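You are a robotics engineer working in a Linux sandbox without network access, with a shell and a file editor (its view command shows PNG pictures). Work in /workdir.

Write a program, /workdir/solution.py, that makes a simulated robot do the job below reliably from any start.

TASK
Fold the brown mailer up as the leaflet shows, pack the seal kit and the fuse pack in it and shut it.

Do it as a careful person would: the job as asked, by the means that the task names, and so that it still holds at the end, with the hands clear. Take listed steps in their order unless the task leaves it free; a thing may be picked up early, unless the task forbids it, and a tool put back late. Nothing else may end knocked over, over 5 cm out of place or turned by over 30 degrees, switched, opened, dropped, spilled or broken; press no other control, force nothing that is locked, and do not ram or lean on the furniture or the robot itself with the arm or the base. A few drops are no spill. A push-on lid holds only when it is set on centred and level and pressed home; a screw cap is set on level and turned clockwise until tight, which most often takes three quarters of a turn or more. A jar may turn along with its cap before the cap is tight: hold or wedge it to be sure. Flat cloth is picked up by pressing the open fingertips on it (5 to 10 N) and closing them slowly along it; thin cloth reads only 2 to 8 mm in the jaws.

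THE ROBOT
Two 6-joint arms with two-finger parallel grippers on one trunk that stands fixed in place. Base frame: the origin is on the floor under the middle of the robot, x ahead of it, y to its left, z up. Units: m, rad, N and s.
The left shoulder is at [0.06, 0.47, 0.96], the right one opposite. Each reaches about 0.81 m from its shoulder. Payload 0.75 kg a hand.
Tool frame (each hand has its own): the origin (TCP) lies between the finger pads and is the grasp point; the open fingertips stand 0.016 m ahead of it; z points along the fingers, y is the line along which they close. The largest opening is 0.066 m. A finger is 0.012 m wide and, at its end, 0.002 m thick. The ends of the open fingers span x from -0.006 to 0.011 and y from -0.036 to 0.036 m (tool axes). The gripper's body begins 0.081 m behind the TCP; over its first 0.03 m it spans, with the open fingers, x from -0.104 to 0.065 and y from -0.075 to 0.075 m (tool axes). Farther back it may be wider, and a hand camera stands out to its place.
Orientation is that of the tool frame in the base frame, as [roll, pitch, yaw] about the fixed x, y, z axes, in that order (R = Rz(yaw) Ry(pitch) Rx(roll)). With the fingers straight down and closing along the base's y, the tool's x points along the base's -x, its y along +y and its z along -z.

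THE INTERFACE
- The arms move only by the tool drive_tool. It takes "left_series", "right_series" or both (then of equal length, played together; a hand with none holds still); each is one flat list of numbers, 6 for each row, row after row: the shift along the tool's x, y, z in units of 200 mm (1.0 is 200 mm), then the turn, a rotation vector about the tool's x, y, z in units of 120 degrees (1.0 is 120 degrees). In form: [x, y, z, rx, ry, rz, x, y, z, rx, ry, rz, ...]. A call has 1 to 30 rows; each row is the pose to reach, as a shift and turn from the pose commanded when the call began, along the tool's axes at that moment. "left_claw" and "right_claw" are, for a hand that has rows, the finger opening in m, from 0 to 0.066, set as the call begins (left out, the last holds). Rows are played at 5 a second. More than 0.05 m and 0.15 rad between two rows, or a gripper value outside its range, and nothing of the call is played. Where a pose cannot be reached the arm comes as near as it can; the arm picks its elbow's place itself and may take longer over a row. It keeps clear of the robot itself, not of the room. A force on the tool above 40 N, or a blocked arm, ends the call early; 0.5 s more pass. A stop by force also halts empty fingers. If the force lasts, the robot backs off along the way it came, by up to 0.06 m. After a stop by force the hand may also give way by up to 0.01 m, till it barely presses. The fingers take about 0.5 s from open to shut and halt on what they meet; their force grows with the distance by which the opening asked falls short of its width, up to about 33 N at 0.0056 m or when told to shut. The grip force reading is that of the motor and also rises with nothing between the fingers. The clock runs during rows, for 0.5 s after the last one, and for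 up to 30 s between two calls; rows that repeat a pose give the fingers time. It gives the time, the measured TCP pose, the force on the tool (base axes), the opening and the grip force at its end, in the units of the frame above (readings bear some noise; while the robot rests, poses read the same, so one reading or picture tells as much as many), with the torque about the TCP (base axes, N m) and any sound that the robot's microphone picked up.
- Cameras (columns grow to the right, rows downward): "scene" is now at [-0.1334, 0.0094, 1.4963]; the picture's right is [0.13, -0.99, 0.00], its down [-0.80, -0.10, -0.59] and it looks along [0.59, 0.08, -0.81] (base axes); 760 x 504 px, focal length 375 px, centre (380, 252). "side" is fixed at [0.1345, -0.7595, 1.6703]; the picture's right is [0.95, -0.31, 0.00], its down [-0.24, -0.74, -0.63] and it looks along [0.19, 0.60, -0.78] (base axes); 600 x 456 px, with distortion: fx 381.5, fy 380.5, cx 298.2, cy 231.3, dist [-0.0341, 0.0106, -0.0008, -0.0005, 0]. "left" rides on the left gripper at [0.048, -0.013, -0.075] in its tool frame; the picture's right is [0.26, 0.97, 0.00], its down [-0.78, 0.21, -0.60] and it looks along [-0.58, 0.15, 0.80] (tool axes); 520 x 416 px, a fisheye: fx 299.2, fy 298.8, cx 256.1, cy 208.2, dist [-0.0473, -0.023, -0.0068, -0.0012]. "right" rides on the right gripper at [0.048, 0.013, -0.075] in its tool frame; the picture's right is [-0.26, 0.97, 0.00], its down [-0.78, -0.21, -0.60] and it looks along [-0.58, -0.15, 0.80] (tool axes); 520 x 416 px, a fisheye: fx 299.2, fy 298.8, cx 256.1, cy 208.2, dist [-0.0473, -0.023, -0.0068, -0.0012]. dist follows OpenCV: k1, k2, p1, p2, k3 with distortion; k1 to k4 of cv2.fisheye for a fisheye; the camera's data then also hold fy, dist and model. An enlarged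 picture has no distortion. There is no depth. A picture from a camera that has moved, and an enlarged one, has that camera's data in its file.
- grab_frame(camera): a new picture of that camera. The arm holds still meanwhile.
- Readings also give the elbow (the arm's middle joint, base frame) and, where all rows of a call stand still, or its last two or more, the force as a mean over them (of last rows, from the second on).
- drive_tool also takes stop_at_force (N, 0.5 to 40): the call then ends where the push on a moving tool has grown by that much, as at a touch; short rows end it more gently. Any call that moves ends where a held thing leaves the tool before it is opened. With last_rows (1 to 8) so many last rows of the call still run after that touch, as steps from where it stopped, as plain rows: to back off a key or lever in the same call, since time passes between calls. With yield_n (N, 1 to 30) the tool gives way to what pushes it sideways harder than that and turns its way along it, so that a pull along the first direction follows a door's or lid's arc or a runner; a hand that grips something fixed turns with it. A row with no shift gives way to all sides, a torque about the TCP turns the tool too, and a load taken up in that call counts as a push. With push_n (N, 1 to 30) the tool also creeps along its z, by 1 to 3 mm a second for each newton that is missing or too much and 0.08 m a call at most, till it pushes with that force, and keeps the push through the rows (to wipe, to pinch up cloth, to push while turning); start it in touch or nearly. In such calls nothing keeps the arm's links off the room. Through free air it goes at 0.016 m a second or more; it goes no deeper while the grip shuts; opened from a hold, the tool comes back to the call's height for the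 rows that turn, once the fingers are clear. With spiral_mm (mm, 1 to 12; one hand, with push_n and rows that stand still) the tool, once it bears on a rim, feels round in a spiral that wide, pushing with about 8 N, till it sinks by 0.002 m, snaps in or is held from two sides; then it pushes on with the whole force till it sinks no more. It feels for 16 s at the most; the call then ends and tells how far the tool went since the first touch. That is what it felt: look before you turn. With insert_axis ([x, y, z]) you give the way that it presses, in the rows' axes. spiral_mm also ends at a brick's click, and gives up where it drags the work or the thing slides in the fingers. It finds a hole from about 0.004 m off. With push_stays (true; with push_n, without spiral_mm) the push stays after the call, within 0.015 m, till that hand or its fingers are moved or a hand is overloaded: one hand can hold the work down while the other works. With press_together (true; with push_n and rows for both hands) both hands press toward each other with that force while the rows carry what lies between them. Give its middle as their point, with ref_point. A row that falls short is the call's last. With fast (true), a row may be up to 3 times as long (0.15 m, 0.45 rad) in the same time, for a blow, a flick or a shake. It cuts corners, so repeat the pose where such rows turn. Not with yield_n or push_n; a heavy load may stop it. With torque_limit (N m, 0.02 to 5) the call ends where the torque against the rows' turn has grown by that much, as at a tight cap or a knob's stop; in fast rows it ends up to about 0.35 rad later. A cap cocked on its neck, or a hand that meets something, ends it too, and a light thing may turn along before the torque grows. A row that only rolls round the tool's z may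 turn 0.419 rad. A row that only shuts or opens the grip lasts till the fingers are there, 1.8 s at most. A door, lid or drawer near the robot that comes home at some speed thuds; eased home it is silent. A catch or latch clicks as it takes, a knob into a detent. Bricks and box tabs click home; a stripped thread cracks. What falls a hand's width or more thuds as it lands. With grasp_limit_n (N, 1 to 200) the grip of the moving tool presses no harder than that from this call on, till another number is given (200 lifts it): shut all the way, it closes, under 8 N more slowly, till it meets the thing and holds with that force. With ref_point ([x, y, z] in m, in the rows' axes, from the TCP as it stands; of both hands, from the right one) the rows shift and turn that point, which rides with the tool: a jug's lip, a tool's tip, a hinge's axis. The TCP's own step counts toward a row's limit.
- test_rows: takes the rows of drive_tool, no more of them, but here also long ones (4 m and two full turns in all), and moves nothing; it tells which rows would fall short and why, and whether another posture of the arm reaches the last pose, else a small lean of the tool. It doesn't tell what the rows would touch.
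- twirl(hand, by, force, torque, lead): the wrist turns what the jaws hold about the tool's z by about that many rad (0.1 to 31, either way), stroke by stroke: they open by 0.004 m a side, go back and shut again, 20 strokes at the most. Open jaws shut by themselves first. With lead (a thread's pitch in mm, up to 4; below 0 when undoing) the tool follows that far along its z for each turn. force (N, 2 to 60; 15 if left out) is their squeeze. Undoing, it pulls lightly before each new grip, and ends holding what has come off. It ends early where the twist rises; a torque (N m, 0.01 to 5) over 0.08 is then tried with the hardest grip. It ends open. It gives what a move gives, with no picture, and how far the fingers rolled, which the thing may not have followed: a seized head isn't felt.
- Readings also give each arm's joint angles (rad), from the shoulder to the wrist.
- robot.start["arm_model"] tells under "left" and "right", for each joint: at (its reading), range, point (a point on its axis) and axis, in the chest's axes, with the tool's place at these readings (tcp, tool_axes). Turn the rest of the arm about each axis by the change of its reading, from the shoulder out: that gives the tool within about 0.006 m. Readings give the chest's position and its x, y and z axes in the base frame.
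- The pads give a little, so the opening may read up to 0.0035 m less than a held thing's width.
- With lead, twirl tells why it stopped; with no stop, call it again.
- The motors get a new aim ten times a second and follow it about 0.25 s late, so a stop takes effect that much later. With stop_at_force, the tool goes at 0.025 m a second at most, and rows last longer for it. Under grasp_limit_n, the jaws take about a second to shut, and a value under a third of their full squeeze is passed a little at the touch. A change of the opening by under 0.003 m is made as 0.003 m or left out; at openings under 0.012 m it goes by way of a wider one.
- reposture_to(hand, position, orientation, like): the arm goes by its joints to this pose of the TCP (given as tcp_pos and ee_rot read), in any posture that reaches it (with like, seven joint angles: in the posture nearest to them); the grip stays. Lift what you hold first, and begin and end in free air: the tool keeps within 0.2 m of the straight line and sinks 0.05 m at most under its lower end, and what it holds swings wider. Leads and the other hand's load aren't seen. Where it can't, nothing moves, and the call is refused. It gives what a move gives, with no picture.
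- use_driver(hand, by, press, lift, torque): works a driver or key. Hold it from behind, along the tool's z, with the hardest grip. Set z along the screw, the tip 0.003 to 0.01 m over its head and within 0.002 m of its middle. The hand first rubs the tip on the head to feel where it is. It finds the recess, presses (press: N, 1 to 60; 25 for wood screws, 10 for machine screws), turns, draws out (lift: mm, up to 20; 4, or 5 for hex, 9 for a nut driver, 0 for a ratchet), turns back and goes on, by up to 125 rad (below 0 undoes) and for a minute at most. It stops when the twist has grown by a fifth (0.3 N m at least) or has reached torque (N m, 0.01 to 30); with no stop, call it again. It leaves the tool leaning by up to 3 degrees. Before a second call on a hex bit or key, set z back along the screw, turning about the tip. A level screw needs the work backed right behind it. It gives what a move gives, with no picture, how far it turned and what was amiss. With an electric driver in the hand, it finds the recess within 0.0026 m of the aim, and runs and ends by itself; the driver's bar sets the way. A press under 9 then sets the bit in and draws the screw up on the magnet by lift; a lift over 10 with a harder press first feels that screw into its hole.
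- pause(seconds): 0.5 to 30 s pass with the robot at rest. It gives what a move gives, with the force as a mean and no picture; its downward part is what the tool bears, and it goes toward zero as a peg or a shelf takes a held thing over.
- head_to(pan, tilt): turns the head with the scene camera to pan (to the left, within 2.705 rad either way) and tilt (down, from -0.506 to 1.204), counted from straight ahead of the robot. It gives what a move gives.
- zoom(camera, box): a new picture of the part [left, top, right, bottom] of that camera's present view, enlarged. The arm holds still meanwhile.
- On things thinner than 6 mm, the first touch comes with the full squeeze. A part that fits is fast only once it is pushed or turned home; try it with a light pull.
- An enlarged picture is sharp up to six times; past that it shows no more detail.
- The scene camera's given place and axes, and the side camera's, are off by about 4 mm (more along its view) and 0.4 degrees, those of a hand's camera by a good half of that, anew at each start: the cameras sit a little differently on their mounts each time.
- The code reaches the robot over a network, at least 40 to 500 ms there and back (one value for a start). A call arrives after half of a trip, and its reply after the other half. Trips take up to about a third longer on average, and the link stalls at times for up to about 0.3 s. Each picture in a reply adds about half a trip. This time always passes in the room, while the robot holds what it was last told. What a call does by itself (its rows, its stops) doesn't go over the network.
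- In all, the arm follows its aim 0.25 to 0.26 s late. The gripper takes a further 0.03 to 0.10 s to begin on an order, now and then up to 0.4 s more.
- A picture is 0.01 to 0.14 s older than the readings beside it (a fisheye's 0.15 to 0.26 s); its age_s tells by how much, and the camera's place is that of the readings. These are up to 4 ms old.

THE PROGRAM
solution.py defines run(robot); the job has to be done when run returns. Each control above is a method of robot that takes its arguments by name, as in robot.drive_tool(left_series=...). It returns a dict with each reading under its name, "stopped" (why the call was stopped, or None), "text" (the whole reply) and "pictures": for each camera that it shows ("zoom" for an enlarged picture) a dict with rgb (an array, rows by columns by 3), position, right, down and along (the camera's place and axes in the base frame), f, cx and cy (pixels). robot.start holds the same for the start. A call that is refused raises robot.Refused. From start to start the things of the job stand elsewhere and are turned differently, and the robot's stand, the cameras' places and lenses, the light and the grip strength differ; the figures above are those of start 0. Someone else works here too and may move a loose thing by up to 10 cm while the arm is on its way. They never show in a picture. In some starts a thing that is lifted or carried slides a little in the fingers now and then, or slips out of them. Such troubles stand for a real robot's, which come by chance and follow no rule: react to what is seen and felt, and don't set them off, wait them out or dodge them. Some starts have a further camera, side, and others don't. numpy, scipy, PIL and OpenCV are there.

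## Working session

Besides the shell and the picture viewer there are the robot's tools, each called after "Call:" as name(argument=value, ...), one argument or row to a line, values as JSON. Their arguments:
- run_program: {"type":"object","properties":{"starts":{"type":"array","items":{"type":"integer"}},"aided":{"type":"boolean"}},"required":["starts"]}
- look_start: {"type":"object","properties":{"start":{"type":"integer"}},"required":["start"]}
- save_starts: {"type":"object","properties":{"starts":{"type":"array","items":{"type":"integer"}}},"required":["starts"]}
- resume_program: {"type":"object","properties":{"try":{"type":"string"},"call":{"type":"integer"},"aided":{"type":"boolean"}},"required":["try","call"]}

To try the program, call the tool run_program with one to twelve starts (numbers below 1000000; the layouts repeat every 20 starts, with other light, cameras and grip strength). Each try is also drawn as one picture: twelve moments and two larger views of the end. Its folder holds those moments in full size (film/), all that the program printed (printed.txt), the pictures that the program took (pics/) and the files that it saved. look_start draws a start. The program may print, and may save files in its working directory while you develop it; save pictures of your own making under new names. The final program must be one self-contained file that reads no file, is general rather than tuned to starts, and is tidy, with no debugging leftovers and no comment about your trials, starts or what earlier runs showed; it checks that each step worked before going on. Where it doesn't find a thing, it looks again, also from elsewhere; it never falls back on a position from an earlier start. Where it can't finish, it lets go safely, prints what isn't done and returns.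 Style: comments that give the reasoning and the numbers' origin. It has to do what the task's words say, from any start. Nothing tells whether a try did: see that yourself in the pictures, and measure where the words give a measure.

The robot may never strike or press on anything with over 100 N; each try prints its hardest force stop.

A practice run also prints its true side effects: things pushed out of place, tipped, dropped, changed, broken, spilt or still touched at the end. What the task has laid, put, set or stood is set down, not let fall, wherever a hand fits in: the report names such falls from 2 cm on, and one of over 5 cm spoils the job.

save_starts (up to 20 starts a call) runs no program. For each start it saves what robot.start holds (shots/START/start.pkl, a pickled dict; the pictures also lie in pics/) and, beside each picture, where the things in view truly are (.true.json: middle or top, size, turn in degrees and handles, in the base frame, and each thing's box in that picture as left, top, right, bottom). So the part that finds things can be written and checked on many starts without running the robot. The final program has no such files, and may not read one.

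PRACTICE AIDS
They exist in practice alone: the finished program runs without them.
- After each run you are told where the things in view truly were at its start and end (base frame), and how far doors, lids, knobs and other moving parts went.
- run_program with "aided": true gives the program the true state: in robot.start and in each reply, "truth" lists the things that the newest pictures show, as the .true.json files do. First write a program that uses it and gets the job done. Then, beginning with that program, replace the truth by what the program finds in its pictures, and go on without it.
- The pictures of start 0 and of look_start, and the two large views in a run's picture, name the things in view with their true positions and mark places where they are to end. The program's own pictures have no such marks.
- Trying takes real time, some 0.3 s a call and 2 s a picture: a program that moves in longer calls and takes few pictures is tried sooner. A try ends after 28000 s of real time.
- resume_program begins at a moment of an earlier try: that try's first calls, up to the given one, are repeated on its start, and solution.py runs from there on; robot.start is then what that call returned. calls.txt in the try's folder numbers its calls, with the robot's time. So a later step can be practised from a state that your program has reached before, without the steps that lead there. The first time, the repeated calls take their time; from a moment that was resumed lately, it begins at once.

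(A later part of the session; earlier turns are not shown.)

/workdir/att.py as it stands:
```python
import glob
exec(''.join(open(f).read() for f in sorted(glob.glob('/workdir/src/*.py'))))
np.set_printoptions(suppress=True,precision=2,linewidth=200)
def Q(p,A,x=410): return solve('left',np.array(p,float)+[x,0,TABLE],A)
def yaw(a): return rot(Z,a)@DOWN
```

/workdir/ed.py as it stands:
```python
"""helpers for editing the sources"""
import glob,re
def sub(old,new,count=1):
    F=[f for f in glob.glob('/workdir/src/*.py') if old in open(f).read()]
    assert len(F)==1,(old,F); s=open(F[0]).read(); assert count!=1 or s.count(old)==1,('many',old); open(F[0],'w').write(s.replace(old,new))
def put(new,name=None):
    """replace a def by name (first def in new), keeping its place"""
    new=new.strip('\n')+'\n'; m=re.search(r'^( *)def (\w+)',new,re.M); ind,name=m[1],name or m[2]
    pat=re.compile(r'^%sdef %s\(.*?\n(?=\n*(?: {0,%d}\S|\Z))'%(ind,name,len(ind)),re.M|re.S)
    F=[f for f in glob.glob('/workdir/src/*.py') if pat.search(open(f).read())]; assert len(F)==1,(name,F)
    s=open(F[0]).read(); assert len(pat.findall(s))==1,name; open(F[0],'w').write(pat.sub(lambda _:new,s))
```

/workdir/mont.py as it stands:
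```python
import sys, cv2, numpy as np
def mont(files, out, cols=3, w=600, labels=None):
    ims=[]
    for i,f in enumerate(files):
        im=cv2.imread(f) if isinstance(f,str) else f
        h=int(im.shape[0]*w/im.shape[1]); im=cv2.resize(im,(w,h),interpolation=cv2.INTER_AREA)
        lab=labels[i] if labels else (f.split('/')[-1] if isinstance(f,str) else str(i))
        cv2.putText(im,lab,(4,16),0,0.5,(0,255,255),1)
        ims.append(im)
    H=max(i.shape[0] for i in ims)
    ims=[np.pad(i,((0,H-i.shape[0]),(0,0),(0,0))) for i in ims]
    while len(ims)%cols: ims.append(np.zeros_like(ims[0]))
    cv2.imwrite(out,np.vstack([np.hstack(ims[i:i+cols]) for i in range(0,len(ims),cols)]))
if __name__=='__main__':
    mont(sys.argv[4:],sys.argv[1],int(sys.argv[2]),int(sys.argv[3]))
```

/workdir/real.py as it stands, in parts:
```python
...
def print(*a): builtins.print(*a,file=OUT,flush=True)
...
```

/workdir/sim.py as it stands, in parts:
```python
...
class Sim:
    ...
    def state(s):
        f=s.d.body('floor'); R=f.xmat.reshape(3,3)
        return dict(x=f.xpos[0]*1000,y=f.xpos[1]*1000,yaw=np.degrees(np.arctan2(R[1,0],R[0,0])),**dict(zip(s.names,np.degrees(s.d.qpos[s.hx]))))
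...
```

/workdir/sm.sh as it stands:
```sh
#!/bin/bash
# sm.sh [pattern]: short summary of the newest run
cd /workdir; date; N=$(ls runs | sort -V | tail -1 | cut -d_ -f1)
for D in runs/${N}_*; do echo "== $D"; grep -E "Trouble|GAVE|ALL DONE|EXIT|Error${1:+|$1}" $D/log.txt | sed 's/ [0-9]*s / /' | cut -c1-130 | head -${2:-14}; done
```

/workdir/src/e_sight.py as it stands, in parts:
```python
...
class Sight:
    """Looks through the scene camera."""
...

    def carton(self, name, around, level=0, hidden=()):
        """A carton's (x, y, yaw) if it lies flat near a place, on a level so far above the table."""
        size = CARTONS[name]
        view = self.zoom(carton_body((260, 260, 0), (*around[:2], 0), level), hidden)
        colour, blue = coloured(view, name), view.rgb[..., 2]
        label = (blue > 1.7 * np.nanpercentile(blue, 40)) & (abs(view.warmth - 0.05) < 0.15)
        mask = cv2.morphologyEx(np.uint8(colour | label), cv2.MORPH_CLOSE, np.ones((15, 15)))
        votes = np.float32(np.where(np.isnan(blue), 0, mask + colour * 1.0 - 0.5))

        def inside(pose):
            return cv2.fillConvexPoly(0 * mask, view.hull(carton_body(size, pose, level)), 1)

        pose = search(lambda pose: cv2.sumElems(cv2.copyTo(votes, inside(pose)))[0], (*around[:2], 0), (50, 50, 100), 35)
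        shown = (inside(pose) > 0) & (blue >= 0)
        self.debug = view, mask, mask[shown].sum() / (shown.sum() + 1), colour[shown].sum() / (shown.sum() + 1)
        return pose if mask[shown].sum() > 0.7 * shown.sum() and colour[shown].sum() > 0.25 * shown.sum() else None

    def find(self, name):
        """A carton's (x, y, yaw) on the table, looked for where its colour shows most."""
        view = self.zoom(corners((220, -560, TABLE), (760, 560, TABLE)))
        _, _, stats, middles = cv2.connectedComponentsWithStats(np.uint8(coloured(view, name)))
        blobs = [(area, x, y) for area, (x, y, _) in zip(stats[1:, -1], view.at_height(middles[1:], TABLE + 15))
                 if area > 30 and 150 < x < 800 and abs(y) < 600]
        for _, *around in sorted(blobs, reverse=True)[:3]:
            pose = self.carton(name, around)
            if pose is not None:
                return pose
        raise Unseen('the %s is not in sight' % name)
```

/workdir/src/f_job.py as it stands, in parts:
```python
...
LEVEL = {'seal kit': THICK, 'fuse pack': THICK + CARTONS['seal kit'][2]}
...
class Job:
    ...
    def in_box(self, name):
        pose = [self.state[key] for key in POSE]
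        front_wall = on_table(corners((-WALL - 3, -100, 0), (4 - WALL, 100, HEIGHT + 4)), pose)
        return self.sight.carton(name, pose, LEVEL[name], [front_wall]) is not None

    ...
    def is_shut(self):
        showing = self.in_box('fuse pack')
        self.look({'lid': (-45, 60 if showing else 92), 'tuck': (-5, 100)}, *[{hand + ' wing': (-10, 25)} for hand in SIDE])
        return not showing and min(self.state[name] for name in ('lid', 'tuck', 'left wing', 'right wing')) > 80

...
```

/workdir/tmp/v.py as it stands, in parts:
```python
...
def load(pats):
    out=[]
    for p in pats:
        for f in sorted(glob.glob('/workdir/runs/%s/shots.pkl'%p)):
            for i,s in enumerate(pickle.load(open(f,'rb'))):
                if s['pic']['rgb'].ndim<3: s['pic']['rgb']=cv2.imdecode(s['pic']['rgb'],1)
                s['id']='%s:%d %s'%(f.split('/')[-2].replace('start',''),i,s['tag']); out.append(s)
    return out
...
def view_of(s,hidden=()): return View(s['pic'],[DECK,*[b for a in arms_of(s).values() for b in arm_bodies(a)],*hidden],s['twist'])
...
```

Call:
run_program(
  starts=[1,3,4,6,8,11,12,14,19,20],
  aided=true,
)

```text
start 1: the program ran to its end; ended at 226 s after 151 calls; force stops 0; side effects: none; picture: runs/081_start1/film.png
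truly, at the start (base frame, m): brown mailer middle [0.298, -0.002, 0.741], turned -114.0 degrees; seal kit middle [0.359, 0.281, 0.749], turned -19.0 degrees; brown mailer inside top [0.301, -0.004, 0.743], turned -114.0 degrees; fuse pack middle [0.522, -0.251, 0.749], turned -89.0 degrees; brown mailer left inner wall middle [0.379, 0.18, 0.741], turned to 0.0 degrees (shut 90.0, open 0.0); brown mailer left wall top middle [0.365, 0.148, 0.741], turned to 0.0 degrees (shut 90.0, open 0.0); brown mailer left outer wall middle [0.351, 0.116, 0.741], turned to -0.0 degrees (shut 90.0, open 0.0); brown mailer left front ear middle [0.266, 0.145, 0.741], turned to -0.0 degrees (shut 90.0, open 0.0); brown mailer left back ear middle [0.429, 0.072, 0.741], turned to 0.0 degrees (shut 90.0, open 0.0); brown mailer front wall middle [0.215, 0.034, 0.741], turned to 0.0 degrees (shut 90.0, open 0.0); brown mailer left lid wing middle [0.507, 0.025, 0.741], turned to 0.0 degrees (shut 90.0, open 0.0); brown mailer back wall middle [0.381, -0.039, 0.741], turned to -0.0 degrees (shut 90.0, open 0.0); brown mailer lid middle [0.462, -0.075, 0.741], turned to -0.0 degrees (shut 90.0, open 0.0); leaflet middle [0.715, 0.077, 0.873], turned -87.0 degrees; brown mailer right outer wall middle [0.245, -0.121, 0.741], turned to -0.0 degrees (shut 90.0, open 0.0); brown mailer right back ear middle [0.33, -0.149, 0.741], turned to 0.0 degrees (shut 90.0, open 0.0)
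truly, at the end (base frame, m): brown mailer middle [0.298, -0.002, 0.741], turned -114.0 degrees; seal kit middle [0.424, 0.394, 0.749], turned -90.0 degrees; brown mailer inside top [0.301, -0.004, 0.743], turned -114.0 degrees; fuse pack middle [0.457, -0.345, 0.749], turned -90.0 degrees; brown mailer left inner wall middle [0.379, 0.18, 0.741], turned to 0.0 degrees (shut 90.0, open 0.0); brown mailer right inner wall middle [0.217, -0.184, 0.741], turned to 0.0 degrees (shut 90.0, open 0.0); brown mailer right lid wing middle [0.417, -0.176, 0.741], turned to 0.0 degrees (shut 90.0, open 0.0); brown mailer left wall top middle [0.365, 0.148, 0.741], turned to 0.0 degrees (shut 90.0, open 0.0); brown mailer right back ear middle [0.33, -0.149, 0.741], turned to 0.0 degrees (shut 90.0, open 0.0); brown mailer left front ear middle [0.266, 0.145, 0.741], turned to -0.0 degrees (shut 90.0, open 0.0); brown mailer right wall top middle [0.231, -0.153, 0.741], turned to 0.0 degrees (shut 90.0, open 0.0)
truly, parts that move: brown mailer left inner wall turns from 90 (shut) to 0 (open) degrees: 0 at the start, 0 to 0 on the way, 0 at the end; brown mailer left wall top turns from 90 (shut) to 0 (open) degrees: 0 at the start, 0 to 0 on the way, 0 at the end; brown mailer left outer wall turns from 90 (shut) to 0 (open) degrees: -0 at the start, -0 to -0 on the way, -0 at the end; brown mailer left front ear turns from 90 (shut) to 0 (open) degrees: -0 at the start, -0 to -0 on the way, -0 at the end; brown mailer left back ear turns from 90 (shut) to 0 (open) degrees: 0 at the start, 0 to 0 on the way, 0 at the end; brown mailer front wall turns from 90 (shut) to 0 (open) degrees: 0 at the start, 0 to 0 on the way, 0 at the end; brown mailer left lid wing turns from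 90 (shut) to 0 (open) degrees: 0 at the start, 0 to 0 on the way, 0 at the end; brown mailer back wall turns from 90 (shut) to 0 (open) degrees: -0 at the start, -0 to -0 on the way, -0 at the end

start 3: the program ran to its end; ended at 224 s after 134 calls; force stops 0; side effects: none; picture: runs/081_start3/film.png
truly, at the start (base frame, m): brown mailer middle [0.366, 0.125, 0.741], turned -60.0 degrees; seal kit middle [0.358, 0.451, 0.749], turned 67.0 degrees; brown mailer inside top [0.369, 0.127, 0.743], turned -60.0 degrees; fuse pack middle [0.369, -0.286, 0.749], turned -44.0 degrees; brown mailer left outer wall middle [0.302, 0.238, 0.741], turned to -0.0 degrees (shut 90.0, open 0.0); brown mailer left back ear middle [0.384, 0.275, 0.741], turned to 0.0 degrees (shut 90.0, open 0.0); brown mailer left wall top middle [0.285, 0.269, 0.741], turned to 0.0 degrees (shut 90.0, open 0.0); brown mailer left inner wall middle [0.268, 0.299, 0.741], turned to 0.0 degrees (shut 90.0, open 0.0); brown mailer right front ear middle [0.348, -0.024, 0.741], turned to -0.0 degrees (shut 90.0, open 0.0); brown mailer left front ear middle [0.229, 0.187, 0.741], turned to -0.0 degrees (shut 90.0, open 0.0); brown mailer back wall middle [0.445, 0.17, 0.741], turned to -0.0 degrees (shut 90.0, open 0.0); brown mailer front wall middle [0.287, 0.081, 0.741], turned to 0.0 degrees (shut 90.0, open 0.0); brown mailer left lid wing middle [0.468, 0.31, 0.741], turned to 0.0 degrees (shut 90.0, open 0.0); brown mailer right outer wall middle [0.43, 0.012, 0.741], turned to -0.0 degrees (shut 90.0, open 0.0); brown mailer lid middle [0.522, 0.214, 0.741], turned to -0.0 degrees (shut 90.0, open 0.0); brown mailer right wall top middle [0.447, -0.018,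 0.741], turned to 0.0 degrees (shut 90.0, open 0.0)
truly, at the end (base frame, m): brown mailer middle [0.366, 0.125, 0.741], turned -60.0 degrees; seal kit middle [0.358, 0.451, 0.749], turned 67.0 degrees; brown mailer inside top [0.369, 0.127, 0.743], turned -60.0 degrees; fuse pack middle [0.369, -0.286, 0.749], turned -44.0 degrees; brown mailer left inner wall middle [0.268, 0.299, 0.741], turned to 0.0 degrees (shut 90.0, open 0.0); brown mailer left lid wing middle [0.468, 0.31, 0.741], turned to 0.0 degrees (shut 90.0, open 0.0); brown mailer left back ear middle [0.384, 0.275, 0.741], turned to 0.0 degrees (shut 90.0, open 0.0); brown mailer left wall top middle [0.285, 0.269, 0.741], turned to 0.0 degrees (shut 90.0, open 0.0); brown mailer left outer wall middle [0.302, 0.238, 0.741], turned to -0.0 degrees (shut 90.0, open 0.0); brown mailer left front ear middle [0.229, 0.187, 0.741], turned to -0.0 degrees (shut 90.0, open 0.0); brown mailer lid middle [0.522, 0.214, 0.741], turned to -0.0 degrees (shut 90.0, open 0.0); brown mailer back wall middle [0.445, 0.17, 0.741], turned to -0.0 degrees (shut 90.0, open 0.0); brown mailer tuck flap middle [0.596, 0.256, 0.741], turned to -0.0 degrees (shut 90.0, open 0.0)
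truly, parts that move: brown mailer left outer wall turns from 90 (shut) to 0 (open) degrees: -0 at the start, -0 to -0 on the way, -0 at the end; brown mailer left back ear turns from 90 (shut) to 0 (open) degrees: 0 at the start, 0 to 0 on the way, 0 at the end; brown mailer left wall top turns from 90 (shut) to 0 (open) degrees: 0 at the start, 0 to 0 on the way, 0 at the end; brown mailer left inner wall turns from 90 (shut) to 0 (open) degrees: 0 at the start, 0 to 0 on the way, 0 at the end; brown mailer right front ear turns from 90 (shut) to 0 (open) degrees: -0 at the start, -0 to -0 on the way, -0 at the end; brown mailer left front ear turns from 90 (shut) to 0 (open) degrees: -0 at the start, -0 to -0 on the way, -0 at the end; brown mailer back wall turns from 90 (shut) to 0 (open) degrees: -0 at the start, -0 to -0 on the way, -0 at the end; brown mailer front wall turns from 90 (shut) to 0 (open) degrees: 0 at the start, 0 to 0 on the way, 0 at the end

start 4: the program ran to its end; ended at 794 s after 356 calls; force stops 0; side effects: none; picture: runs/081_start4/film.png
truly, at the start (base frame, m): brown mailer middle [0.33, 0.01, 0.741], turned -64.0 degrees; seal kit middle [0.354, 0.376, 0.749], turned 33.0 degrees; brown mailer inside top [0.333, 0.012, 0.743], turned -64.0 degrees; fuse pack middle [0.53, -0.116, 0.749], turned -173.0 degrees; brown mailer right outer wall middle [0.387, -0.106, 0.741], turned to -0.0 degrees (shut 90.0, open 0.0); brown mailer right front ear middle [0.303, -0.138, 0.741], turned to -0.0 degrees (shut 90.0, open 0.0); brown mailer right wall top middle [0.402, -0.138, 0.741], turned to 0.0 degrees (shut 90.0, open 0.0); brown mailer front wall middle [0.249, -0.029, 0.741], turned to 0.0 degrees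 (shut 90.0, open 0.0); brown mailer right inner wall middle [0.417, -0.169, 0.741], turned to 0.0 degrees (shut 90.0, open 0.0); brown mailer right back ear middle [0.463, -0.059, 0.741], turned to 0.0 degrees (shut 90.0, open 0.0); brown mailer left back ear middle [0.357, 0.158, 0.741], turned to 0.0 degrees (shut 90.0, open 0.0); brown mailer left lid wing middle [0.443, 0.188, 0.741], turned to 0.0 degrees (shut 90.0, open 0.0); brown mailer back wall middle [0.411, 0.05, 0.741], turned to -0.0 degrees (shut 90.0, open 0.0); brown mailer left inner wall middle [0.242, 0.189, 0.741], turned to 0.0 degrees (shut 90.0, open 0.0); brown mailer left wall top middle [0.257, 0.159, 0.741], turned to 0.0 degrees (shut 90.0, open 0.0); brown mailer left outer wall middle [0.273, 0.127, 0.741], turned to -0.0 degrees (shut 90.0, open 0.0)
truly, at the end (base frame, m): brown mailer middle [0.415, 0.002, 0.741], turned -87.0 degrees; seal kit middle [0.414, 0.005, 0.752], turned 93.0 degrees; brown mailer inside top [0.419, 0.003, 0.743], turned -87.0 degrees; fuse pack middle [0.413, -0.002, 0.771], turned 93.0 degrees
truly, parts that move: brown mailer right outer wall turns from 90 (shut) to 0 (open) degrees: -0 at the start, -0 to 90.5 on the way, 89.6 at the end; brown mailer right front ear turns from 90 (shut) to 0 (open) degrees: -0 at the start, -25.4 to 172 on the way, 89.5 at the end; brown mailer right wall top turns from 90 (shut) to 0 (open) degrees: 0 at the start, -0.1 to 98.8 on the way, 80.1 at the end; brown mailer front wall turns from 90 (shut) to 0 (open) degrees: 0 at the start, 0 to 147.5 on the way, 89.2 at the end; brown mailer right inner wall turns from 90 (shut) to 0 (open) degrees: 0 at the start, -0.1 to 104.3 on the way, 99.1 at the end; brown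 mailer right back ear turns from 90 (shut) to 0 (open) degrees: 0 at the start, -29.6 to 157.5 on the way, 89.5 at the end; brown mailer left back ear turns from 90 (shut) to 0 (open) degrees: 0 at the start, -28 to 124.6 on the way, 89.5 at the end; brown mailer left lid wing turns from 90 (shut) to 0 (open) degrees: 0 at the start, 0 to 94.7 on the way, 89 at the end

start 6: the program ran to its end; ended at 780 s after 328 calls; force stops 0; side effects: none; picture: runs/081_start6/film.png
truly, at the start (base frame, m): brown mailer middle [0.343, -0.005, 0.741], turned -83.0 degrees; seal kit middle [0.539, 0.279, 0.749], turned 55.0 degrees; brown mailer inside top [0.347, -0.004, 0.743], turned -83.0 degrees; fuse pack middle [0.5, -0.23, 0.749], turned -88.0 degrees; brown mailer left outer wall middle [0.327, 0.124, 0.741], turned to -0.0 degrees (shut 90.0, open 0.0); brown mailer left wall top middle [0.323, 0.159, 0.741], turned to 0.0 degrees (shut 90.0, open 0.0); brown mailer left inner wall middle [0.318, 0.193, 0.741], turned to 0.0 degrees (shut 90.0, open 0.0); brown mailer left back ear middle [0.416, 0.126, 0.741], turned to 0.0 degrees (shut 90.0, open 0.0); brown mailer left front ear middle [0.239, 0.104, 0.741], turned to -0.0 degrees (shut 90.0, open 0.0); brown mailer back wall middle [0.433, 0.006, 0.741], turned to -0.0 degrees (shut 90.0, open 0.0); brown mailer front wall middle [0.253, -0.016, 0.741], turned to 0.0 degrees (shut 90.0, open 0.0); brown mailer left lid wing middle [0.508, 0.127, 0.741], turned to 0.0 degrees (shut 90.0, open 0.0); brown mailer lid middle [0.521, 0.017, 0.741], turned to -0.0 degrees (shut 90.0, open 0.0); brown mailer right outer wall middle [0.359, -0.134, 0.741], turned to -0.0 degrees (shut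 90.0, open 0.0); brown mailer right back ear middle [0.446, -0.114, 0.741], turned to 0.0 degrees (shut 90.0, open 0.0); brown mailer right front ear middle [0.269, -0.136, 0.741], turned to -0.0 degrees (shut 90.0, open 0.0)
truly, at the end (base frame, m): brown mailer middle [0.406, 0.004, 0.741], turned -86.0 degrees; seal kit middle [0.405, 0.003, 0.752], turned 94.0 degrees; brown mailer inside top [0.41, 0.004, 0.743], turned -86.0 degrees; fuse pack middle [0.404, 0.001, 0.771], turned -86.0 degrees
truly, parts that move: brown mailer left outer wall turns from 90 (shut) to 0 (open) degrees: -0 at the start, -0 to 99 on the way, 89.6 at the end; brown mailer left wall top turns from 90 (shut) to 0 (open) degrees: 0 at the start, 0 to 99.2 on the way, 80.1 at the end; brown mailer left inner wall turns from 90 (shut) to 0 (open) degrees: 0 at the start, 0 to 110.7 on the way, 99.2 at the end; brown mailer left back ear turns from 90 (shut) to 0 (open) degrees: 0 at the start, -29.2 to 124.2 on the way, 89.5 at the end; brown mailer left front ear turns from 90 (shut) to 0 (open) degrees: -0 at the start, -24 to 139.6 on the way, 89.5 at the end; brown mailer back wall turns from 90 (shut) to 0 (open) degrees: -0 at the start, -0 to 117.1 on the way, 91.2 at the end; brown mailer front wall turns from 90 (shut) to 0 (open) degrees: 0 at the start, 0 to 147.5 on the way, 89.2 at the end; brown mailer left lid wing turns from 90 (shut) to 0 (open) degrees: 0 at the start, 0 to 93.5 on the way, 89 at the end

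start 8: the program ran to its end; ended at 844 s after 328 calls; force stops 0; side effects: none; picture: runs/081_start8/film.png
truly, at the start (base frame, m): brown mailer middle [0.254, -0.029, 0.741], turned -66.0 degrees; seal kit middle [0.517, 0.317, 0.749], turned 60.0 degrees; brown mailer inside top [0.257, -0.027, 0.743], turned -66.0 degrees; fuse pack middle [0.529, -0.331, 0.749], turned 45.0 degrees; brown mailer left back ear middle [0.287, 0.118, 0.741], turned to 0.0 degrees (shut 90.0, open 0.0); brown mailer left lid wing middle [0.374, 0.145, 0.741], turned to 0.0 degrees (shut 90.0, open 0.0); brown mailer back wall middle [0.337, 0.008, 0.741], turned to -0.0 degrees (shut 90.0, open 0.0); brown mailer lid middle [0.418, 0.043, 0.741], turned to -0.0 degrees (shut 90.0, open 0.0); brown mailer right wall top middle [0.32, -0.18, 0.741], turned to 0.0 degrees (shut 90.0, open 0.0); brown mailer right outer wall middle [0.306, -0.148, 0.741], turned to -0.0 degrees (shut 90.0, open 0.0); brown mailer left outer wall middle [0.201, 0.09, 0.741], turned to -0.0 degrees (shut 90.0, open 0.0); brown mailer right inner wall middle [0.333, -0.211, 0.741], turned to 0.0 degrees (shut 90.0, open 0.0); brown mailer left wall top middle [0.187, 0.122, 0.741], turned to 0.0 degrees (shut 90.0, open 0.0); brown mailer right back ear middle [0.384, -0.104, 0.741], turned to 0.0 degrees (shut 90.0, open 0.0); brown mailer right front ear middle [0.221, -0.176, 0.741], turned to -0.0 degrees (shut 90.0, open 0.0); brown mailer tuck flap middle [0.496, 0.077, 0.741], turned to -0.0 degrees (shut 90.0, open 0.0)
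truly, at the end (base frame, m): brown mailer middle [0.412, 0.0, 0.741], turned -87.0 degrees; seal kit middle [0.411, 0.002, 0.752], turned 93.0 degrees; brown mailer inside top [0.416, 0.0, 0.743], turned -87.0 degrees; fuse pack middle [0.41, -0.003, 0.771], turned 93.0 degrees; bolt holder middle [0.25, 0.895, 0.751], turned -90.0 degrees
truly, parts that move: brown mailer left back ear turns from 90 (shut) to 0 (open) degrees: 0 at the start, -29.1 to 125.7 on the way, 89.5 at the end; brown mailer left lid wing turns from 90 (shut) to 0 (open) degrees: 0 at the start, 0 to 92.5 on the way, 89 at the end; brown mailer back wall turns from 90 (shut) to 0 (open) degrees: -0 at the start, -0 to 117.5 on the way, 91.2 at the end; brown mailer lid turns from 90 (shut) to 0 (open) degrees: -0 at the start, -47.7 to 91.1 on the way, 91.1 at the end; brown mailer right wall top turns from 90 (shut) to 0 (open) degrees: 0 at the start, 0 to 99.3 on the way, 81 at the end; brown mailer right outer wall turns from 90 (shut) to 0 (open) degrees: -0 at the start, -0 to 90.5 on the way, 89.6 at the end; brown mailer left outer wall turns from 90 (shut) to 0 (open) degrees: -0 at the start, -0 to 98.5 on the way, 89.6 at the end; brown mailer right inner wall turns from 90 (shut) to 0 (open) degrees: 0 at the start, 0 to 110.7 on the way, 98.3 at the end

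start 11: the program ran to its end; ended at 773 s after 329 calls; force stops 0; side effects: none; picture: runs/081_start11/film.png
truly, at the start (base frame, m): brown mailer middle [0.266, 0.01, 0.741], turned -118.0 degrees; seal kit middle [0.43, 0.32, 0.749], turned 166.0 degrees; brown mailer inside top [0.269, 0.008, 0.743], turned -118.0 degrees; fuse pack middle [0.39, -0.283, 0.749], turned -93.0 degrees; brown mailer right lid wing middle [0.372, -0.173, 0.741], turned to 0.0 degrees (shut 90.0, open 0.0); brown mailer right back ear middle [0.286, -0.139, 0.741], turned to 0.0 degrees (shut 90.0, open 0.0); brown mailer lid middle [0.424, -0.075, 0.741], turned to -0.0 degrees (shut 90.0, open 0.0); brown mailer tuck flap middle [0.499, -0.116, 0.741], turned to -0.0 degrees (shut 90.0, open 0.0); brown mailer back wall middle [0.345, -0.033, 0.741], turned to -0.0 degrees (shut 90.0, open 0.0); brown mailer left wall top middle [0.344, 0.155, 0.741], turned to 0.0 degrees (shut 90.0, open 0.0); brown mailer left outer wall middle [0.327, 0.125, 0.741], turned to -0.0 degrees (shut 90.0, open 0.0); brown mailer left inner wall middle [0.36, 0.185, 0.741], turned to 0.0 degrees (shut 90.0, open 0.0); brown mailer left front ear middle [0.245, 0.159, 0.741], turned to -0.0 degrees (shut 90.0, open 0.0); brown mailer right outer wall middle [0.204, -0.104, 0.741], turned to -0.0 degrees (shut 90.0, open 0.0); brown mailer right wall top middle [0.187, -0.135, 0.741], turned to 0.0 degrees (shut 90.0, open 0.0); brown mailer right inner wall middle [0.171, -0.165, 0.741], turned to 0.0 degrees (shut 90.0, open 0.0)
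truly, at the end (base frame, m): brown mailer middle [0.409, -0.003, 0.741], turned -84.0 degrees; seal kit middle [0.408, -0.003, 0.752], turned 96.0 degrees; brown mailer inside top [0.413, -0.003, 0.743], turned -84.0 degrees; fuse pack middle [0.41, -0.006, 0.771], turned -84.0 degrees
truly, parts that move: brown mailer right lid wing turns from 90 (shut) to 0 (open) degrees: 0 at the start, 0 to 93.6 on the way, 89 at the end; brown mailer right back ear turns from 90 (shut) to 0 (open) degrees: 0 at the start, -28.9 to 154.8 on the way, 89.5 at the end; brown mailer lid turns from 90 (shut) to 0 (open) degrees: -0 at the start, -45 to 89.2 on the way, 89.2 at the end; brown mailer tuck flap turns from 90 (shut) to 0 (open) degrees: -0 at the start, -0 to 122.6 on the way, 90.4 at the end; brown mailer back wall turns from 90 (shut) to 0 (open) degrees: -0 at the start, -0 to 117.4 on the way, 91.2 at the end; brown mailer left wall top turns from 90 (shut) to 0 (open) degrees: 0 at the start, 0 to 99.4 on the way, 81.2 at the end; brown mailer left outer wall turns from 90 (shut) to 0 (open) degrees: -0 at the start, -0 to 98 on the way, 89.6 at the end; brown mailer left inner wall turns from 90 (shut) to 0 (open) degrees: 0 at the start, 0 to 110.7 on the way, 98.1 at the end

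start 12: the program ran to its end; ended at 863 s after 328 calls; force stops 0; side effects: none; picture: runs/081_start12/film.png
truly, at the start (base frame, m): brown mailer middle [0.288, 0.045, 0.741], turned -71.0 degrees; seal kit middle [0.411, 0.334, 0.749], turned -50.0 degrees; brown mailer inside top [0.292, 0.047, 0.743], turned -71.0 degrees; fuse pack middle [0.569, -0.243, 0.749], turned -163.0 degrees; brown mailer left lid wing middle [0.422, 0.209, 0.741], turned to 0.0 degrees (shut 90.0, open 0.0); brown mailer left back ear middle [0.333, 0.189, 0.741], turned to 0.0 degrees (shut 90.0, open 0.0); brown mailer lid middle [0.458, 0.104, 0.741], turned to -0.0 degrees (shut 90.0, open 0.0); brown mailer tuck flap middle [0.538, 0.133, 0.741], turned to -0.0 degrees (shut 90.0, open 0.0); brown mailer back wall middle [0.374, 0.075, 0.741], turned to -0.0 degrees (shut 90.0, open 0.0); brown mailer left wall top middle [0.234, 0.201, 0.741], turned to 0.0 degrees (shut 90.0, open 0.0); brown mailer left outer wall middle [0.246, 0.168, 0.741], turned to -0.0 degrees (shut 90.0, open 0.0); brown mailer left inner wall middle [0.223, 0.233, 0.741], turned to 0.0 degrees (shut 90.0, open 0.0); brown mailer right lid wing middle [0.495, 0.0, 0.741], turned to 0.0 degrees (shut 90.0, open 0.0); brown mailer left front ear middle [0.164, 0.13, 0.741], turned to -0.0 degrees (shut 90.0, open 0.0); brown mailer right back ear middle [0.413, -0.04, 0.741], turned to 0.0 degrees (shut 90.0, open 0.0); leaflet middle [0.699, 0.044, 0.873], turned -85.0 degrees
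truly, at the end (base frame, m): brown mailer middle [0.406, -0.003, 0.741], turned -87.0 degrees; seal kit middle [0.403, -0.001, 0.752], turned -87.0 degrees; brown mailer inside top [0.41, -0.002, 0.743], turned -87.0 degrees; fuse pack middle [0.402, -0.005, 0.771], turned -87.0 degrees; bolt holder middle [0.25, 0.895, 0.751], turned -90.0 degrees
truly, parts that move: brown mailer left lid wing turns from 90 (shut) to 0 (open) degrees: 0 at the start, 0 to 93.5 on the way, 89 at the end; brown mailer left back ear turns from 90 (shut) to 0 (open) degrees: 0 at the start, -28 to 125.2 on the way, 89.5 at the end; brown mailer lid turns from 90 (shut) to 0 (open) degrees: -0 at the start, -37.4 to 89.6 on the way, 89.6 at the end; brown mailer tuck flap turns from 90 (shut) to 0 (open) degrees: -0 at the start, -0 to 124.6 on the way, 90.1 at the end; brown mailer back wall turns from 90 (shut) to 0 (open) degrees: -0 at the start, -0 to 117.1 on the way, 91.2 at the end; brown mailer left wall top turns from 90 (shut) to 0 (open) degrees: 0 at the start, 0 to 99.2 on the way, 80.9 at the end; brown mailer left outer wall turns from 90 (shut) to 0 (open) degrees: -0 at the start, -0 to 97.9 on the way, 89.6 at the end; brown mailer left inner wall turns from 90 (shut) to 0 (open) degrees: 0 at the start, 0 to 109.7 on the way, 98.4 at the end

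start 14: the program ran to its end; ended at 821 s after 353 calls; force stops 0; side effects: none; picture: runs/081_start14/film.png
truly, at the start (base frame, m): brown mailer middle [0.329, 0.047, 0.741], turned -98.0 degrees; seal kit middle [0.545, 0.277, 0.749], turned 99.0 degrees; brown mailer inside top [0.333, 0.047, 0.743], turned -98.0 degrees; fuse pack middle [0.546, -0.152, 0.749], turned -3.0 degrees; brown mailer left inner wall middle [0.357, 0.245, 0.741], turned to 0.0 degrees (shut 90.0, open 0.0); brown mailer left wall top middle [0.352, 0.211, 0.741], turned to 0.0 degrees (shut 90.0, open 0.0); brown mailer left back ear middle [0.434, 0.155, 0.741], turned to 0.0 degrees (shut 90.0, open 0.0); brown mailer left outer wall middle [0.347, 0.176, 0.741], turned to -0.0 degrees (shut 90.0, open 0.0); brown mailer left lid wing middle [0.523, 0.132, 0.741], turned to 0.0 degrees (shut 90.0, open 0.0); brown mailer right outer wall middle [0.312, -0.081, 0.741], turned to -0.0 degrees (shut 90.0, open 0.0); brown mailer right wall top middle [0.307, -0.116, 0.741], turned to 0.0 degrees (shut 90.0, open 0.0); brown mailer right back ear middle [0.401, -0.085, 0.741], turned to 0.0 degrees (shut 90.0, open 0.0); brown mailer right inner wall middle [0.302, -0.15, 0.741], turned to 0.0 degrees (shut 90.0, open 0.0); brown mailer right front ear middle [0.224, -0.06, 0.741], turned to -0.0 degrees (shut 90.0, open 0.0); brown mailer left front ear middle [0.258, 0.18, 0.741], turned to -0.0 degrees (shut 90.0, open 0.0); brown mailer back wall middle [0.419, 0.035, 0.741], turned to -0.0 degrees (shut 90.0, open 0.0)
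truly, at the end (base frame, m): brown mailer middle [0.408, 0.003, 0.741], turned -84.0 degrees; seal kit middle [0.407, 0.005, 0.752], turned 96.0 degrees; brown mailer inside top [0.412, 0.003, 0.743], turned -84.0 degrees; fuse pack middle [0.407, -0.001, 0.771], turned -85.0 degrees
truly, parts that move: brown mailer left inner wall turns from 90 (shut) to 0 (open) degrees: 0 at the start, 0 to 111.2 on the way, 98.9 at the end; brown mailer left wall top turns from 90 (shut) to 0 (open) degrees: 0 at the start, 0 to 98.8 on the way, 80.3 at the end; brown mailer left back ear turns from 90 (shut) to 0 (open) degrees: 0 at the start, -28.2 to 126.5 on the way, 89.5 at the end; brown mailer left outer wall turns from 90 (shut) to 0 (open) degrees: -0 at the start, -0 to 98 on the way, 89.6 at the end; brown mailer left lid wing turns from 90 (shut) to 0 (open) degrees: 0 at the start, 0 to 93.9 on the way, 89 at the end; brown mailer right outer wall turns from 90 (shut) to 0 (open) degrees: -0 at the start, -0 to 90.5 on the way, 89.6 at the end; brown mailer right wall top turns from 90 (shut) to 0 (open) degrees: 0 at the start, -0.2 to 99.1 on the way, 80.4 at the end; brown mailer right back ear turns from 90 (shut) to 0 (open) degrees: 0 at the start, -27.4 to 153 on the way, 89.5 at the end

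start 19: the program ran to its end; ended at 959 s after 363 calls; force stops 0; side effects: none; picture: runs/081_start19/film.png
truly, at the start (base frame, m): brown mailer middle [0.33, -0.055, 0.741], turned -110.0 degrees; seal kit middle [0.551, 0.283, 0.749], turned -20.0 degrees; brown mailer inside top [0.333, -0.057, 0.743], turned -110.0 degrees; fuse pack middle [0.49, -0.304, 0.749], turned 56.0 degrees; brown mailer right back ear middle [0.372, -0.2, 0.741], turned to 0.0 degrees (shut 90.0, open 0.0); brown mailer right outer wall middle [0.285, -0.178, 0.741], turned to -0.0 degrees (shut 90.0, open 0.0); brown mailer right lid wing middle [0.462, -0.22, 0.741], turned to 0.0 degrees (shut 90.0, open 0.0); brown mailer left front ear middle [0.287, 0.089, 0.741], turned to -0.0 degrees (shut 90.0, open 0.0); brown mailer right wall top middle [0.274, -0.21, 0.741], turned to 0.0 degrees (shut 90.0, open 0.0); brown mailer back wall middle [0.415, -0.086, 0.741], turned to -0.0 degrees (shut 90.0, open 0.0); brown mailer left wall top middle [0.385, 0.1, 0.741], turned to 0.0 degrees (shut 90.0, open 0.0); brown mailer left inner wall middle [0.397, 0.132, 0.741], turned to 0.0 degrees (shut 90.0, open 0.0); brown mailer left outer wall middle [0.374, 0.067, 0.741], turned to -0.0 degrees (shut 90.0, open 0.0); brown mailer right inner wall middle [0.262, -0.243, 0.741], turned to 0.0 degrees (shut 90.0, open 0.0); brown mailer lid middle [0.498, -0.116, 0.741], turned to -0.0 degrees (shut 90.0, open 0.0); brown mailer right front ear middle [0.205, -0.139, 0.741], turned to -0.0 degrees (shut 90.0, open 0.0)
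truly, at the end (base frame, m): brown mailer middle [0.405, -0.013, 0.741], turned -89.0 degrees; seal kit middle [0.405, -0.01, 0.752], turned -88.0 degrees; brown mailer inside top [0.409, -0.013, 0.743], turned -89.0 degrees; fuse pack middle [0.403, -0.015, 0.771], turned 91.0 degrees; bolt holder middle [0.3, 0.895, 0.751], turned -90.0 degrees
truly, parts that move: brown mailer right back ear turns from 90 (shut) to 0 (open) degrees: 0 at the start, -28.4 to 155.9 on the way, 89.5 at the end; brown mailer right outer wall turns from 90 (shut) to 0 (open) degrees: -0 at the start, -0 to 90.4 on the way, 89.6 at the end; brown mailer right lid wing turns from 90 (shut) to 0 (open) degrees: 0 at the start, -0.2 to 92.5 on the way, 89 at the end; brown mailer left front ear turns from 90 (shut) to 0 (open) degrees: -0 at the start, -23.5 to 137.2 on the way, 89.5 at the end; brown mailer right wall top turns from 90 (shut) to 0 (open) degrees: 0 at the start, -0.6 to 99.1 on the way, 80.5 at the end; brown mailer back wall turns from 90 (shut) to 0 (open) degrees: -0 at the start, -0 to 116.8 on the way, 91.2 at the end; brown mailer left wall top turns from 90 (shut) to 0 (open) degrees: 0 at the start, 0 to 99.4 on the way, 80.5 at the end; brown mailer left inner wall turns from 90 (shut) to 0 (open) degrees: 0 at the start, -0.1 to 109 on the way, 98.7 at the end

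start 20: the program ran to its end; ended at 834 s after 328 calls; force stops 0; side effects: none; picture: runs/081_start20/film.png
truly, at the start (base frame, m): brown mailer middle [0.342, 0.127, 0.741], turned -82.0 degrees; seal kit middle [0.592, 0.402, 0.749], turned -153.0 degrees; brown mailer inside top [0.346, 0.128, 0.743], turned -82.0 degrees; fuse pack middle [0.615, -0.2, 0.749], turned 79.0 degrees; brown mailer left inner wall middle [0.313, 0.324, 0.741], turned to 0.0 degrees (shut 90.0, open 0.0); brown mailer left wall top middle [0.318, 0.291, 0.741], turned to 0.0 degrees (shut 90.0, open 0.0); brown mailer left outer wall middle [0.323, 0.256, 0.741], turned to -0.0 degrees (shut 90.0, open 0.0); brown mailer left back ear middle [0.413, 0.26, 0.741], turned to 0.0 degrees (shut 90.0, open 0.0); brown mailer left front ear middle [0.236, 0.234, 0.741], turned to -0.0 degrees (shut 90.0, open 0.0); brown mailer left lid wing middle [0.504, 0.263, 0.741], turned to 0.0 degrees (shut 90.0, open 0.0); brown mailer back wall middle [0.432, 0.141, 0.741], turned to -0.0 degrees (shut 90.0, open 0.0); brown mailer front wall middle [0.253, 0.114, 0.741], turned to 0.0 degrees (shut 90.0, open 0.0); brown mailer lid middle [0.52, 0.154, 0.741], turned to -0.0 degrees (shut 90.0, open 0.0)
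truly, at the end (base frame, m): brown mailer middle [0.42, 0.006, 0.741], turned -87.0 degrees; seal kit middle [0.421, 0.006, 0.752], turned -87.0 degrees; brown mailer inside top [0.424, 0.007, 0.743], turned -87.0 degrees; fuse pack middle [0.42, 0.003, 0.771], turned 93.0 degrees
truly, parts that move: brown mailer left inner wall turns from 90 (shut) to 0 (open) degrees: 0 at the start, 0 to 104.6 on the way, 99 at the end; brown mailer left wall top turns from 90 (shut) to 0 (open) degrees: 0 at the start, 0 to 98.3 on the way, 80.2 at the end; brown mailer left outer wall turns from 90 (shut) to 0 (open) degrees: -0 at the start, -0 to 94.7 on the way, 89.6 at the end; brown mailer left back ear turns from 90 (shut) to 0 (open) degrees: 0 at the start, -29.5 to 122.5 on the way, 89.5 at the end; brown mailer left front ear turns from 90 (shut) to 0 (open) degrees: -0 at the start, -23.2 to 137.8 on the way, 89.5 at the end; brown mailer left lid wing turns from 90 (shut) to 0 (open) degrees: 0 at the start, 0 to 94.4 on the way, 89 at the end; brown mailer back wall turns from 90 (shut) to 0 (open) degrees: -0 at the start, -0 to 116.4 on the way, 91.2 at the end; brown mailer front wall turns from 90 (shut) to 0 (open) degrees: 0 at the start, 0 to 147.2 on the way, 89.2 at the end
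```

```bash
cd /workdir && ./sm.sh "see "
```

```text
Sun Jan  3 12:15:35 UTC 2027
== runs/081_start1
78   see fuse pack confirm [29.9 30.  85.5] 0.85 0.62 [ 522. -250.  -89.]
Trouble: the fuse pack has been moved
Trouble: stopped in row 11 (right hand): the held thing left the tool; the commanded pose is now the measured one
119   see fuse pack confirm [28.9 26.4 76.6] 0.86 0.63 [ 457. -345.  -90.]
Trouble: the fuse pack has been moved
138   see fuse pack confirm [28.4 27.3 76.6] 0.87 0.63 [ 457. -345.  -90.]
Trouble: the fuse pack has been moved
GAVE UP
== runs/081_start11
328   see fuse pack is_shut None 0.00 0.00 [403.  -3. -84.]
ALL DONE
== runs/081_start12
327   see fuse pack is_shut None 0.00 0.00 [403.  -2. -87.]
ALL DONE
== runs/081_start14
352   see fuse pack is_shut None 0.00 0.00 [403.   0. -85.]
ALL DONE
== runs/081_start19
362   see fuse pack is_shut None 0.00 0.00 [401. -15.  91.]
EXIT
== runs/081_start20
327   see fuse pack is_shut None 0.00 0.00 [416.   0.  93.]
ALL DONE
== runs/081_start3
64   see fuse pack confirm None 0.64 0.31 [ 366. -286.  -44.]
Trouble: the fuse pack has been moved
83   see fuse pack confirm None 0.63 0.30 [ 366. -286.  -44.]
Trouble: the fuse pack has been moved
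102   see fuse pack confirm None 0.62 0.31 [ 366. -286.  -44.]
Trouble: the fuse pack has been moved
121   see fuse pack confirm None 0.69 0.29 [ 366. -286.  -44.]
Trouble: the fuse pack has been moved
GAVE UP
== runs/081_start4
64   see fuse pack confirm [ 0.1 -0.9  0.6] 0.75 0.45 [ 527. -114. -173.]
Trouble: the fuse pack has been moved
Trouble: stopped in row 6 (right hand): the held thing left the tool; the commanded pose is now the measured one
355   see fuse pack is_shut None 0.00 0.00 [409.  -1.  93.]
ALL DONE
== runs/081_start6
327   see fuse pack is_shut None 0.00 0.00 [406.  -1. -86.]
ALL DONE
== runs/081_start8
327   see fuse pack is_shut None 0.00 0.00 [406.  -5.  93.]
EXIT
```

```bash
cd /workdir && for s in 8 19; do tail -4 runs/081_start$s/log.txt | cut -c1-220; done; grep -n -B2 -A6 "has been moved" runs/081_start4/log.txt | cut -c1-150; cd tmp; cat > sh.py <<'EOF'
from v import *
I=[];L=[]
for r,tag,k in(('081_start1','confirm',-1),('081_start3','confirm',-1),('081_start8','mailer is_shut',-1),('081_start19','mailer is_shut',-1)):
    s=[s for s in load([r]) if tag in s['tag']][k]; v=view_of(s); im=s['pic']['rgb'][:,:,::-1].copy(); im[np.isnan(v.grey)]//=2; I.append(im); L.append(s['id'])
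mont(I,'/workdir/tmp/a.png',2,640,L)
EOF
python sh.py
```

```text
327   see fuse pack is_shut None 0.00 0.00 [406.  -5.  93.]
328 842s is_shut 412 0 3.5 |   w 0 0 e 1 1 q0.95 lid~96(91) lw~80(89)
EXIT
328 842s end 412 0 3.5 | front=89 back=91 lid=91 tuck=88 lfe=90 lbe=90 lw=89 lo=90 lt=81 li=98 rfe=90 rbe=90 rw=89 ro=90 rt=81 ri=98  w 0 0 e 1 1 [([0.411, 0.002, 0.752], 93.0), ([0.41, -0.003, 0.771], 93.0)]
362   see fuse pack is_shut None 0.00 0.00 [401. -15.  91.]
363 957s is_shut 405 -13 0.9 |   w 0 0 e 3 2 q0.94 lw~79(89)
EXIT
363 957s end 405 -13 0.9 | front=89 back=91 lid=91 tuck=88 lfe=90 lbe=90 lw=89 lo=90 lt=80 li=99 rfe=90 rbe=90 rw=89 ro=90 rt=80 ri=99  w 0 0 e 3 2 [([0.405, -0.01, 0.752], -88.0), ([0.403, -0.015, 0.771], 91.0)]
76-# 262 pack the fuse pack
77-264 608s is_packed 420 0 0.3 |   w 60 66 e 3 4 q0.96
78:Trouble: the fuse pack has been moved
79-283 636s is_packed 420 0 0.0 |   w 66 66 e 2 3 q0.96
80-291 649s gripped 420 0 0.0 |   w 66 48 e 2 1
81-STOP 292 stopped in row 6 (right hand): the held thing left the tool; the commanded pose is now the
82-Trouble: stopped in row 6 (right hand): the held thing left the tool; the commanded pose is now the measured one
83-305 669s is_packed 420 0 0.0 |   w 66 0 e 1 0 q0.96
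84-313 682s gripped 420 0 0.0 |   w 66 48 e 1 3
```

View /workdir/tmp/a.png

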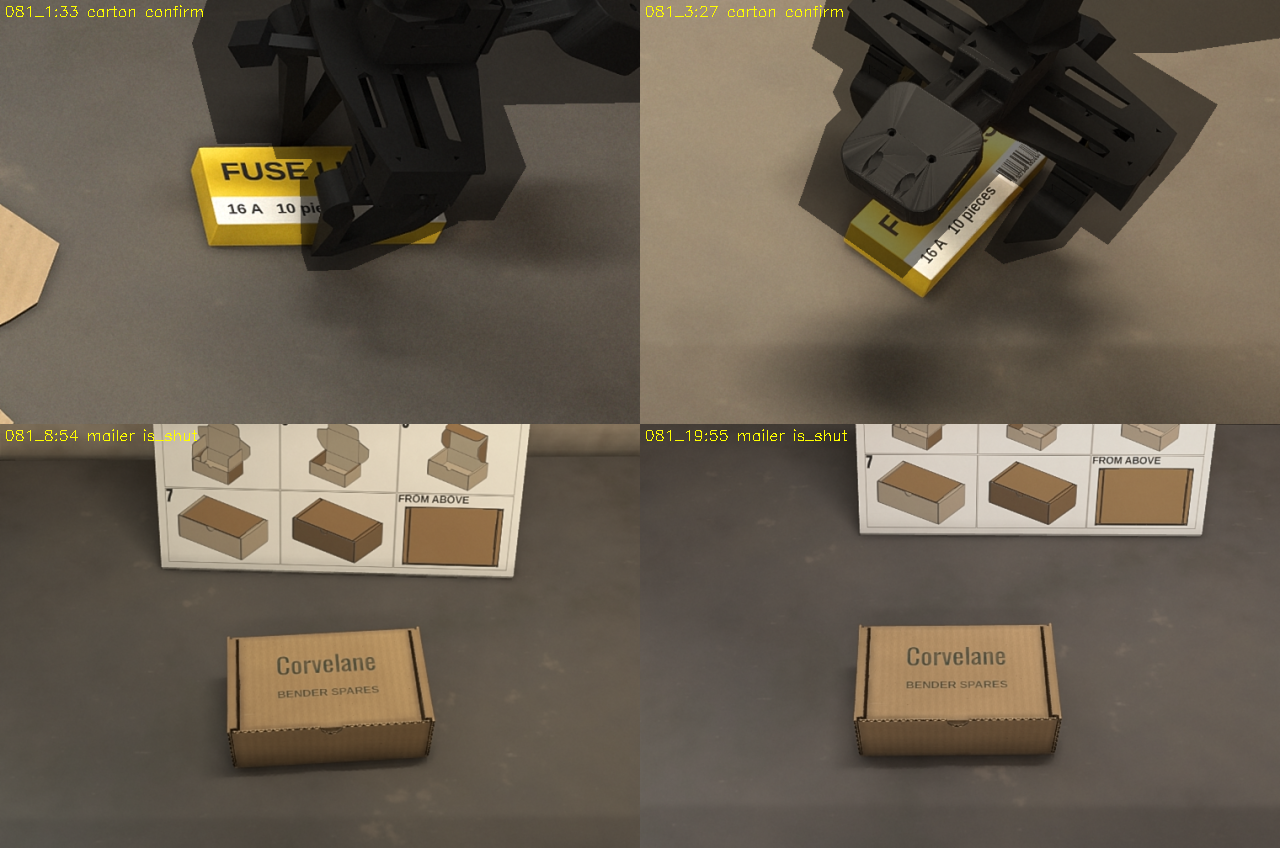

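```bash
cd /workdir && cat > tmp/e.py <<'EOF'
from ed import *
sub('''    def carton(self, name, around, level=0, hidden=()):
        """A carton's (x, y, yaw) if it lies flat near a place, on a level so far above the table."""''','''    def carton(self, name, around, turn=20, level=0, hidden=()):
        """A carton's (x, y, yaw) if it lies near a pose, on a level so far above the table."""''')
sub("(*around[:2], 0), (50, 50, 100), 35)","around, (50, 50, turn), 35)")
sub("mask[shown].sum() > 0.7 * shown.sum() and colour[shown].sum() > 0.25 * shown.sum()","mask[shown].sum() > 0.5 * shown.sum() and colour[shown].sum() > 0.2 * shown.sum()")
sub('''        for _, *around in sorted(blobs, reverse=True)[:3]:
            pose = self.carton(name, around)''','''        for _, x, y in sorted(blobs, reverse=True)[:3]:
            pose = self.carton(name, (x, y, 0), 100)''')
sub("self.sight.carton(name, pose, LEVEL[name], [front_wall])","self.sight.carton(name, np.add(pose, (0, 0, 90)), 30, LEVEL[name], [front_wall])")
sub("return not showing and min(self.state[name] for name in ('lid', 'tuck', 'left wing', 'right wing')) > 80",
    "return not showing and self.state['lid'] > 86 and min(self.state[name] for name in ('tuck', 'left wing', 'right wing')) > 60")
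EOF
PYTHONPATH=. python tmp/e.py && cd tmp && cat c.py && cat > c3.py <<'EOF'
from v import *
for r in sys.argv[1:]:
  for s in load([r]):
    if 'confirm' not in s['tag']: continue
    g=Sight.__new__(Sight); g.zoom=lambda p,h=():view_of(s,h); n,p=s['args'][:2]; q=g.carton(n,p); d=None if q is None else (q-p).round()
    if d is None or abs(d).max()>3 or g.debug[2]<.7 or g.debug[3]<.3: print(s['id'],n,d,((s['items'][n]-p+90)%180-90).round(),np.round(g.debug[2:],2))
EOF
(python c3.py '081_start1*' & python c3.py '081_start[2-9]*'; wait)
```

```text
from v import *
S=load(sys.argv[1].split(',')); out={}
for s in S:
    k,*n=s['tag'].split(' ',1); g=Sight.__new__(Sight); g.zoom=lambda p,h=():view_of(s,h); run=s['id'].split(':')[0]
    if k=='near': a=(n[0],s['items'][n[0]][:2]+[15,-10]); name=n[0]
    elif k=='packed': st=s['state']; a=(name,(st['x'],st['y']),LEVEL[name],[on_table(corners((-62,-100,0),(-55,100,67)),[st[x] for x in POSE])])
    elif k=='carton': a=s['args']
    else: continue
    if np.hypot(*(s['items'][a[0]][:2]-a[1][:2]))>70 or s['state']['lid']>10: continue
    p=g.carton(*a); d=np.ones(3)*99 if p is None else abs((p-s['items'][a[0]]+90)%180-90)
    out.setdefault((run,a[0],len(a)>2),[]).append([-d[:2].max(),-d[2],*g.debug[2:]])
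for k,v in out.items(): print(*k,len(v),abs(np.min(v,axis=0)))
081_3:9 carton confirm fuse pack [-0. -0.  0.] [-0. -1.  0.] [0.64 0.31]
081_3:15 carton confirm fuse pack [ 0. -0. -0.] [-0. -0. -0.] [0.63 0.3 ]
081_3:21 carton confirm fuse pack [-0. -0. -0.] [-0. -1. -0.] [0.62 0.31]
081_3:27 carton confirm fuse pack [ 1. -1.  0.] [ 0. -1.  0.] [0.63 0.31]
081_4:41 carton confirm fuse pack None [ 86. -10.  -2.] [0.43 0.42]
```

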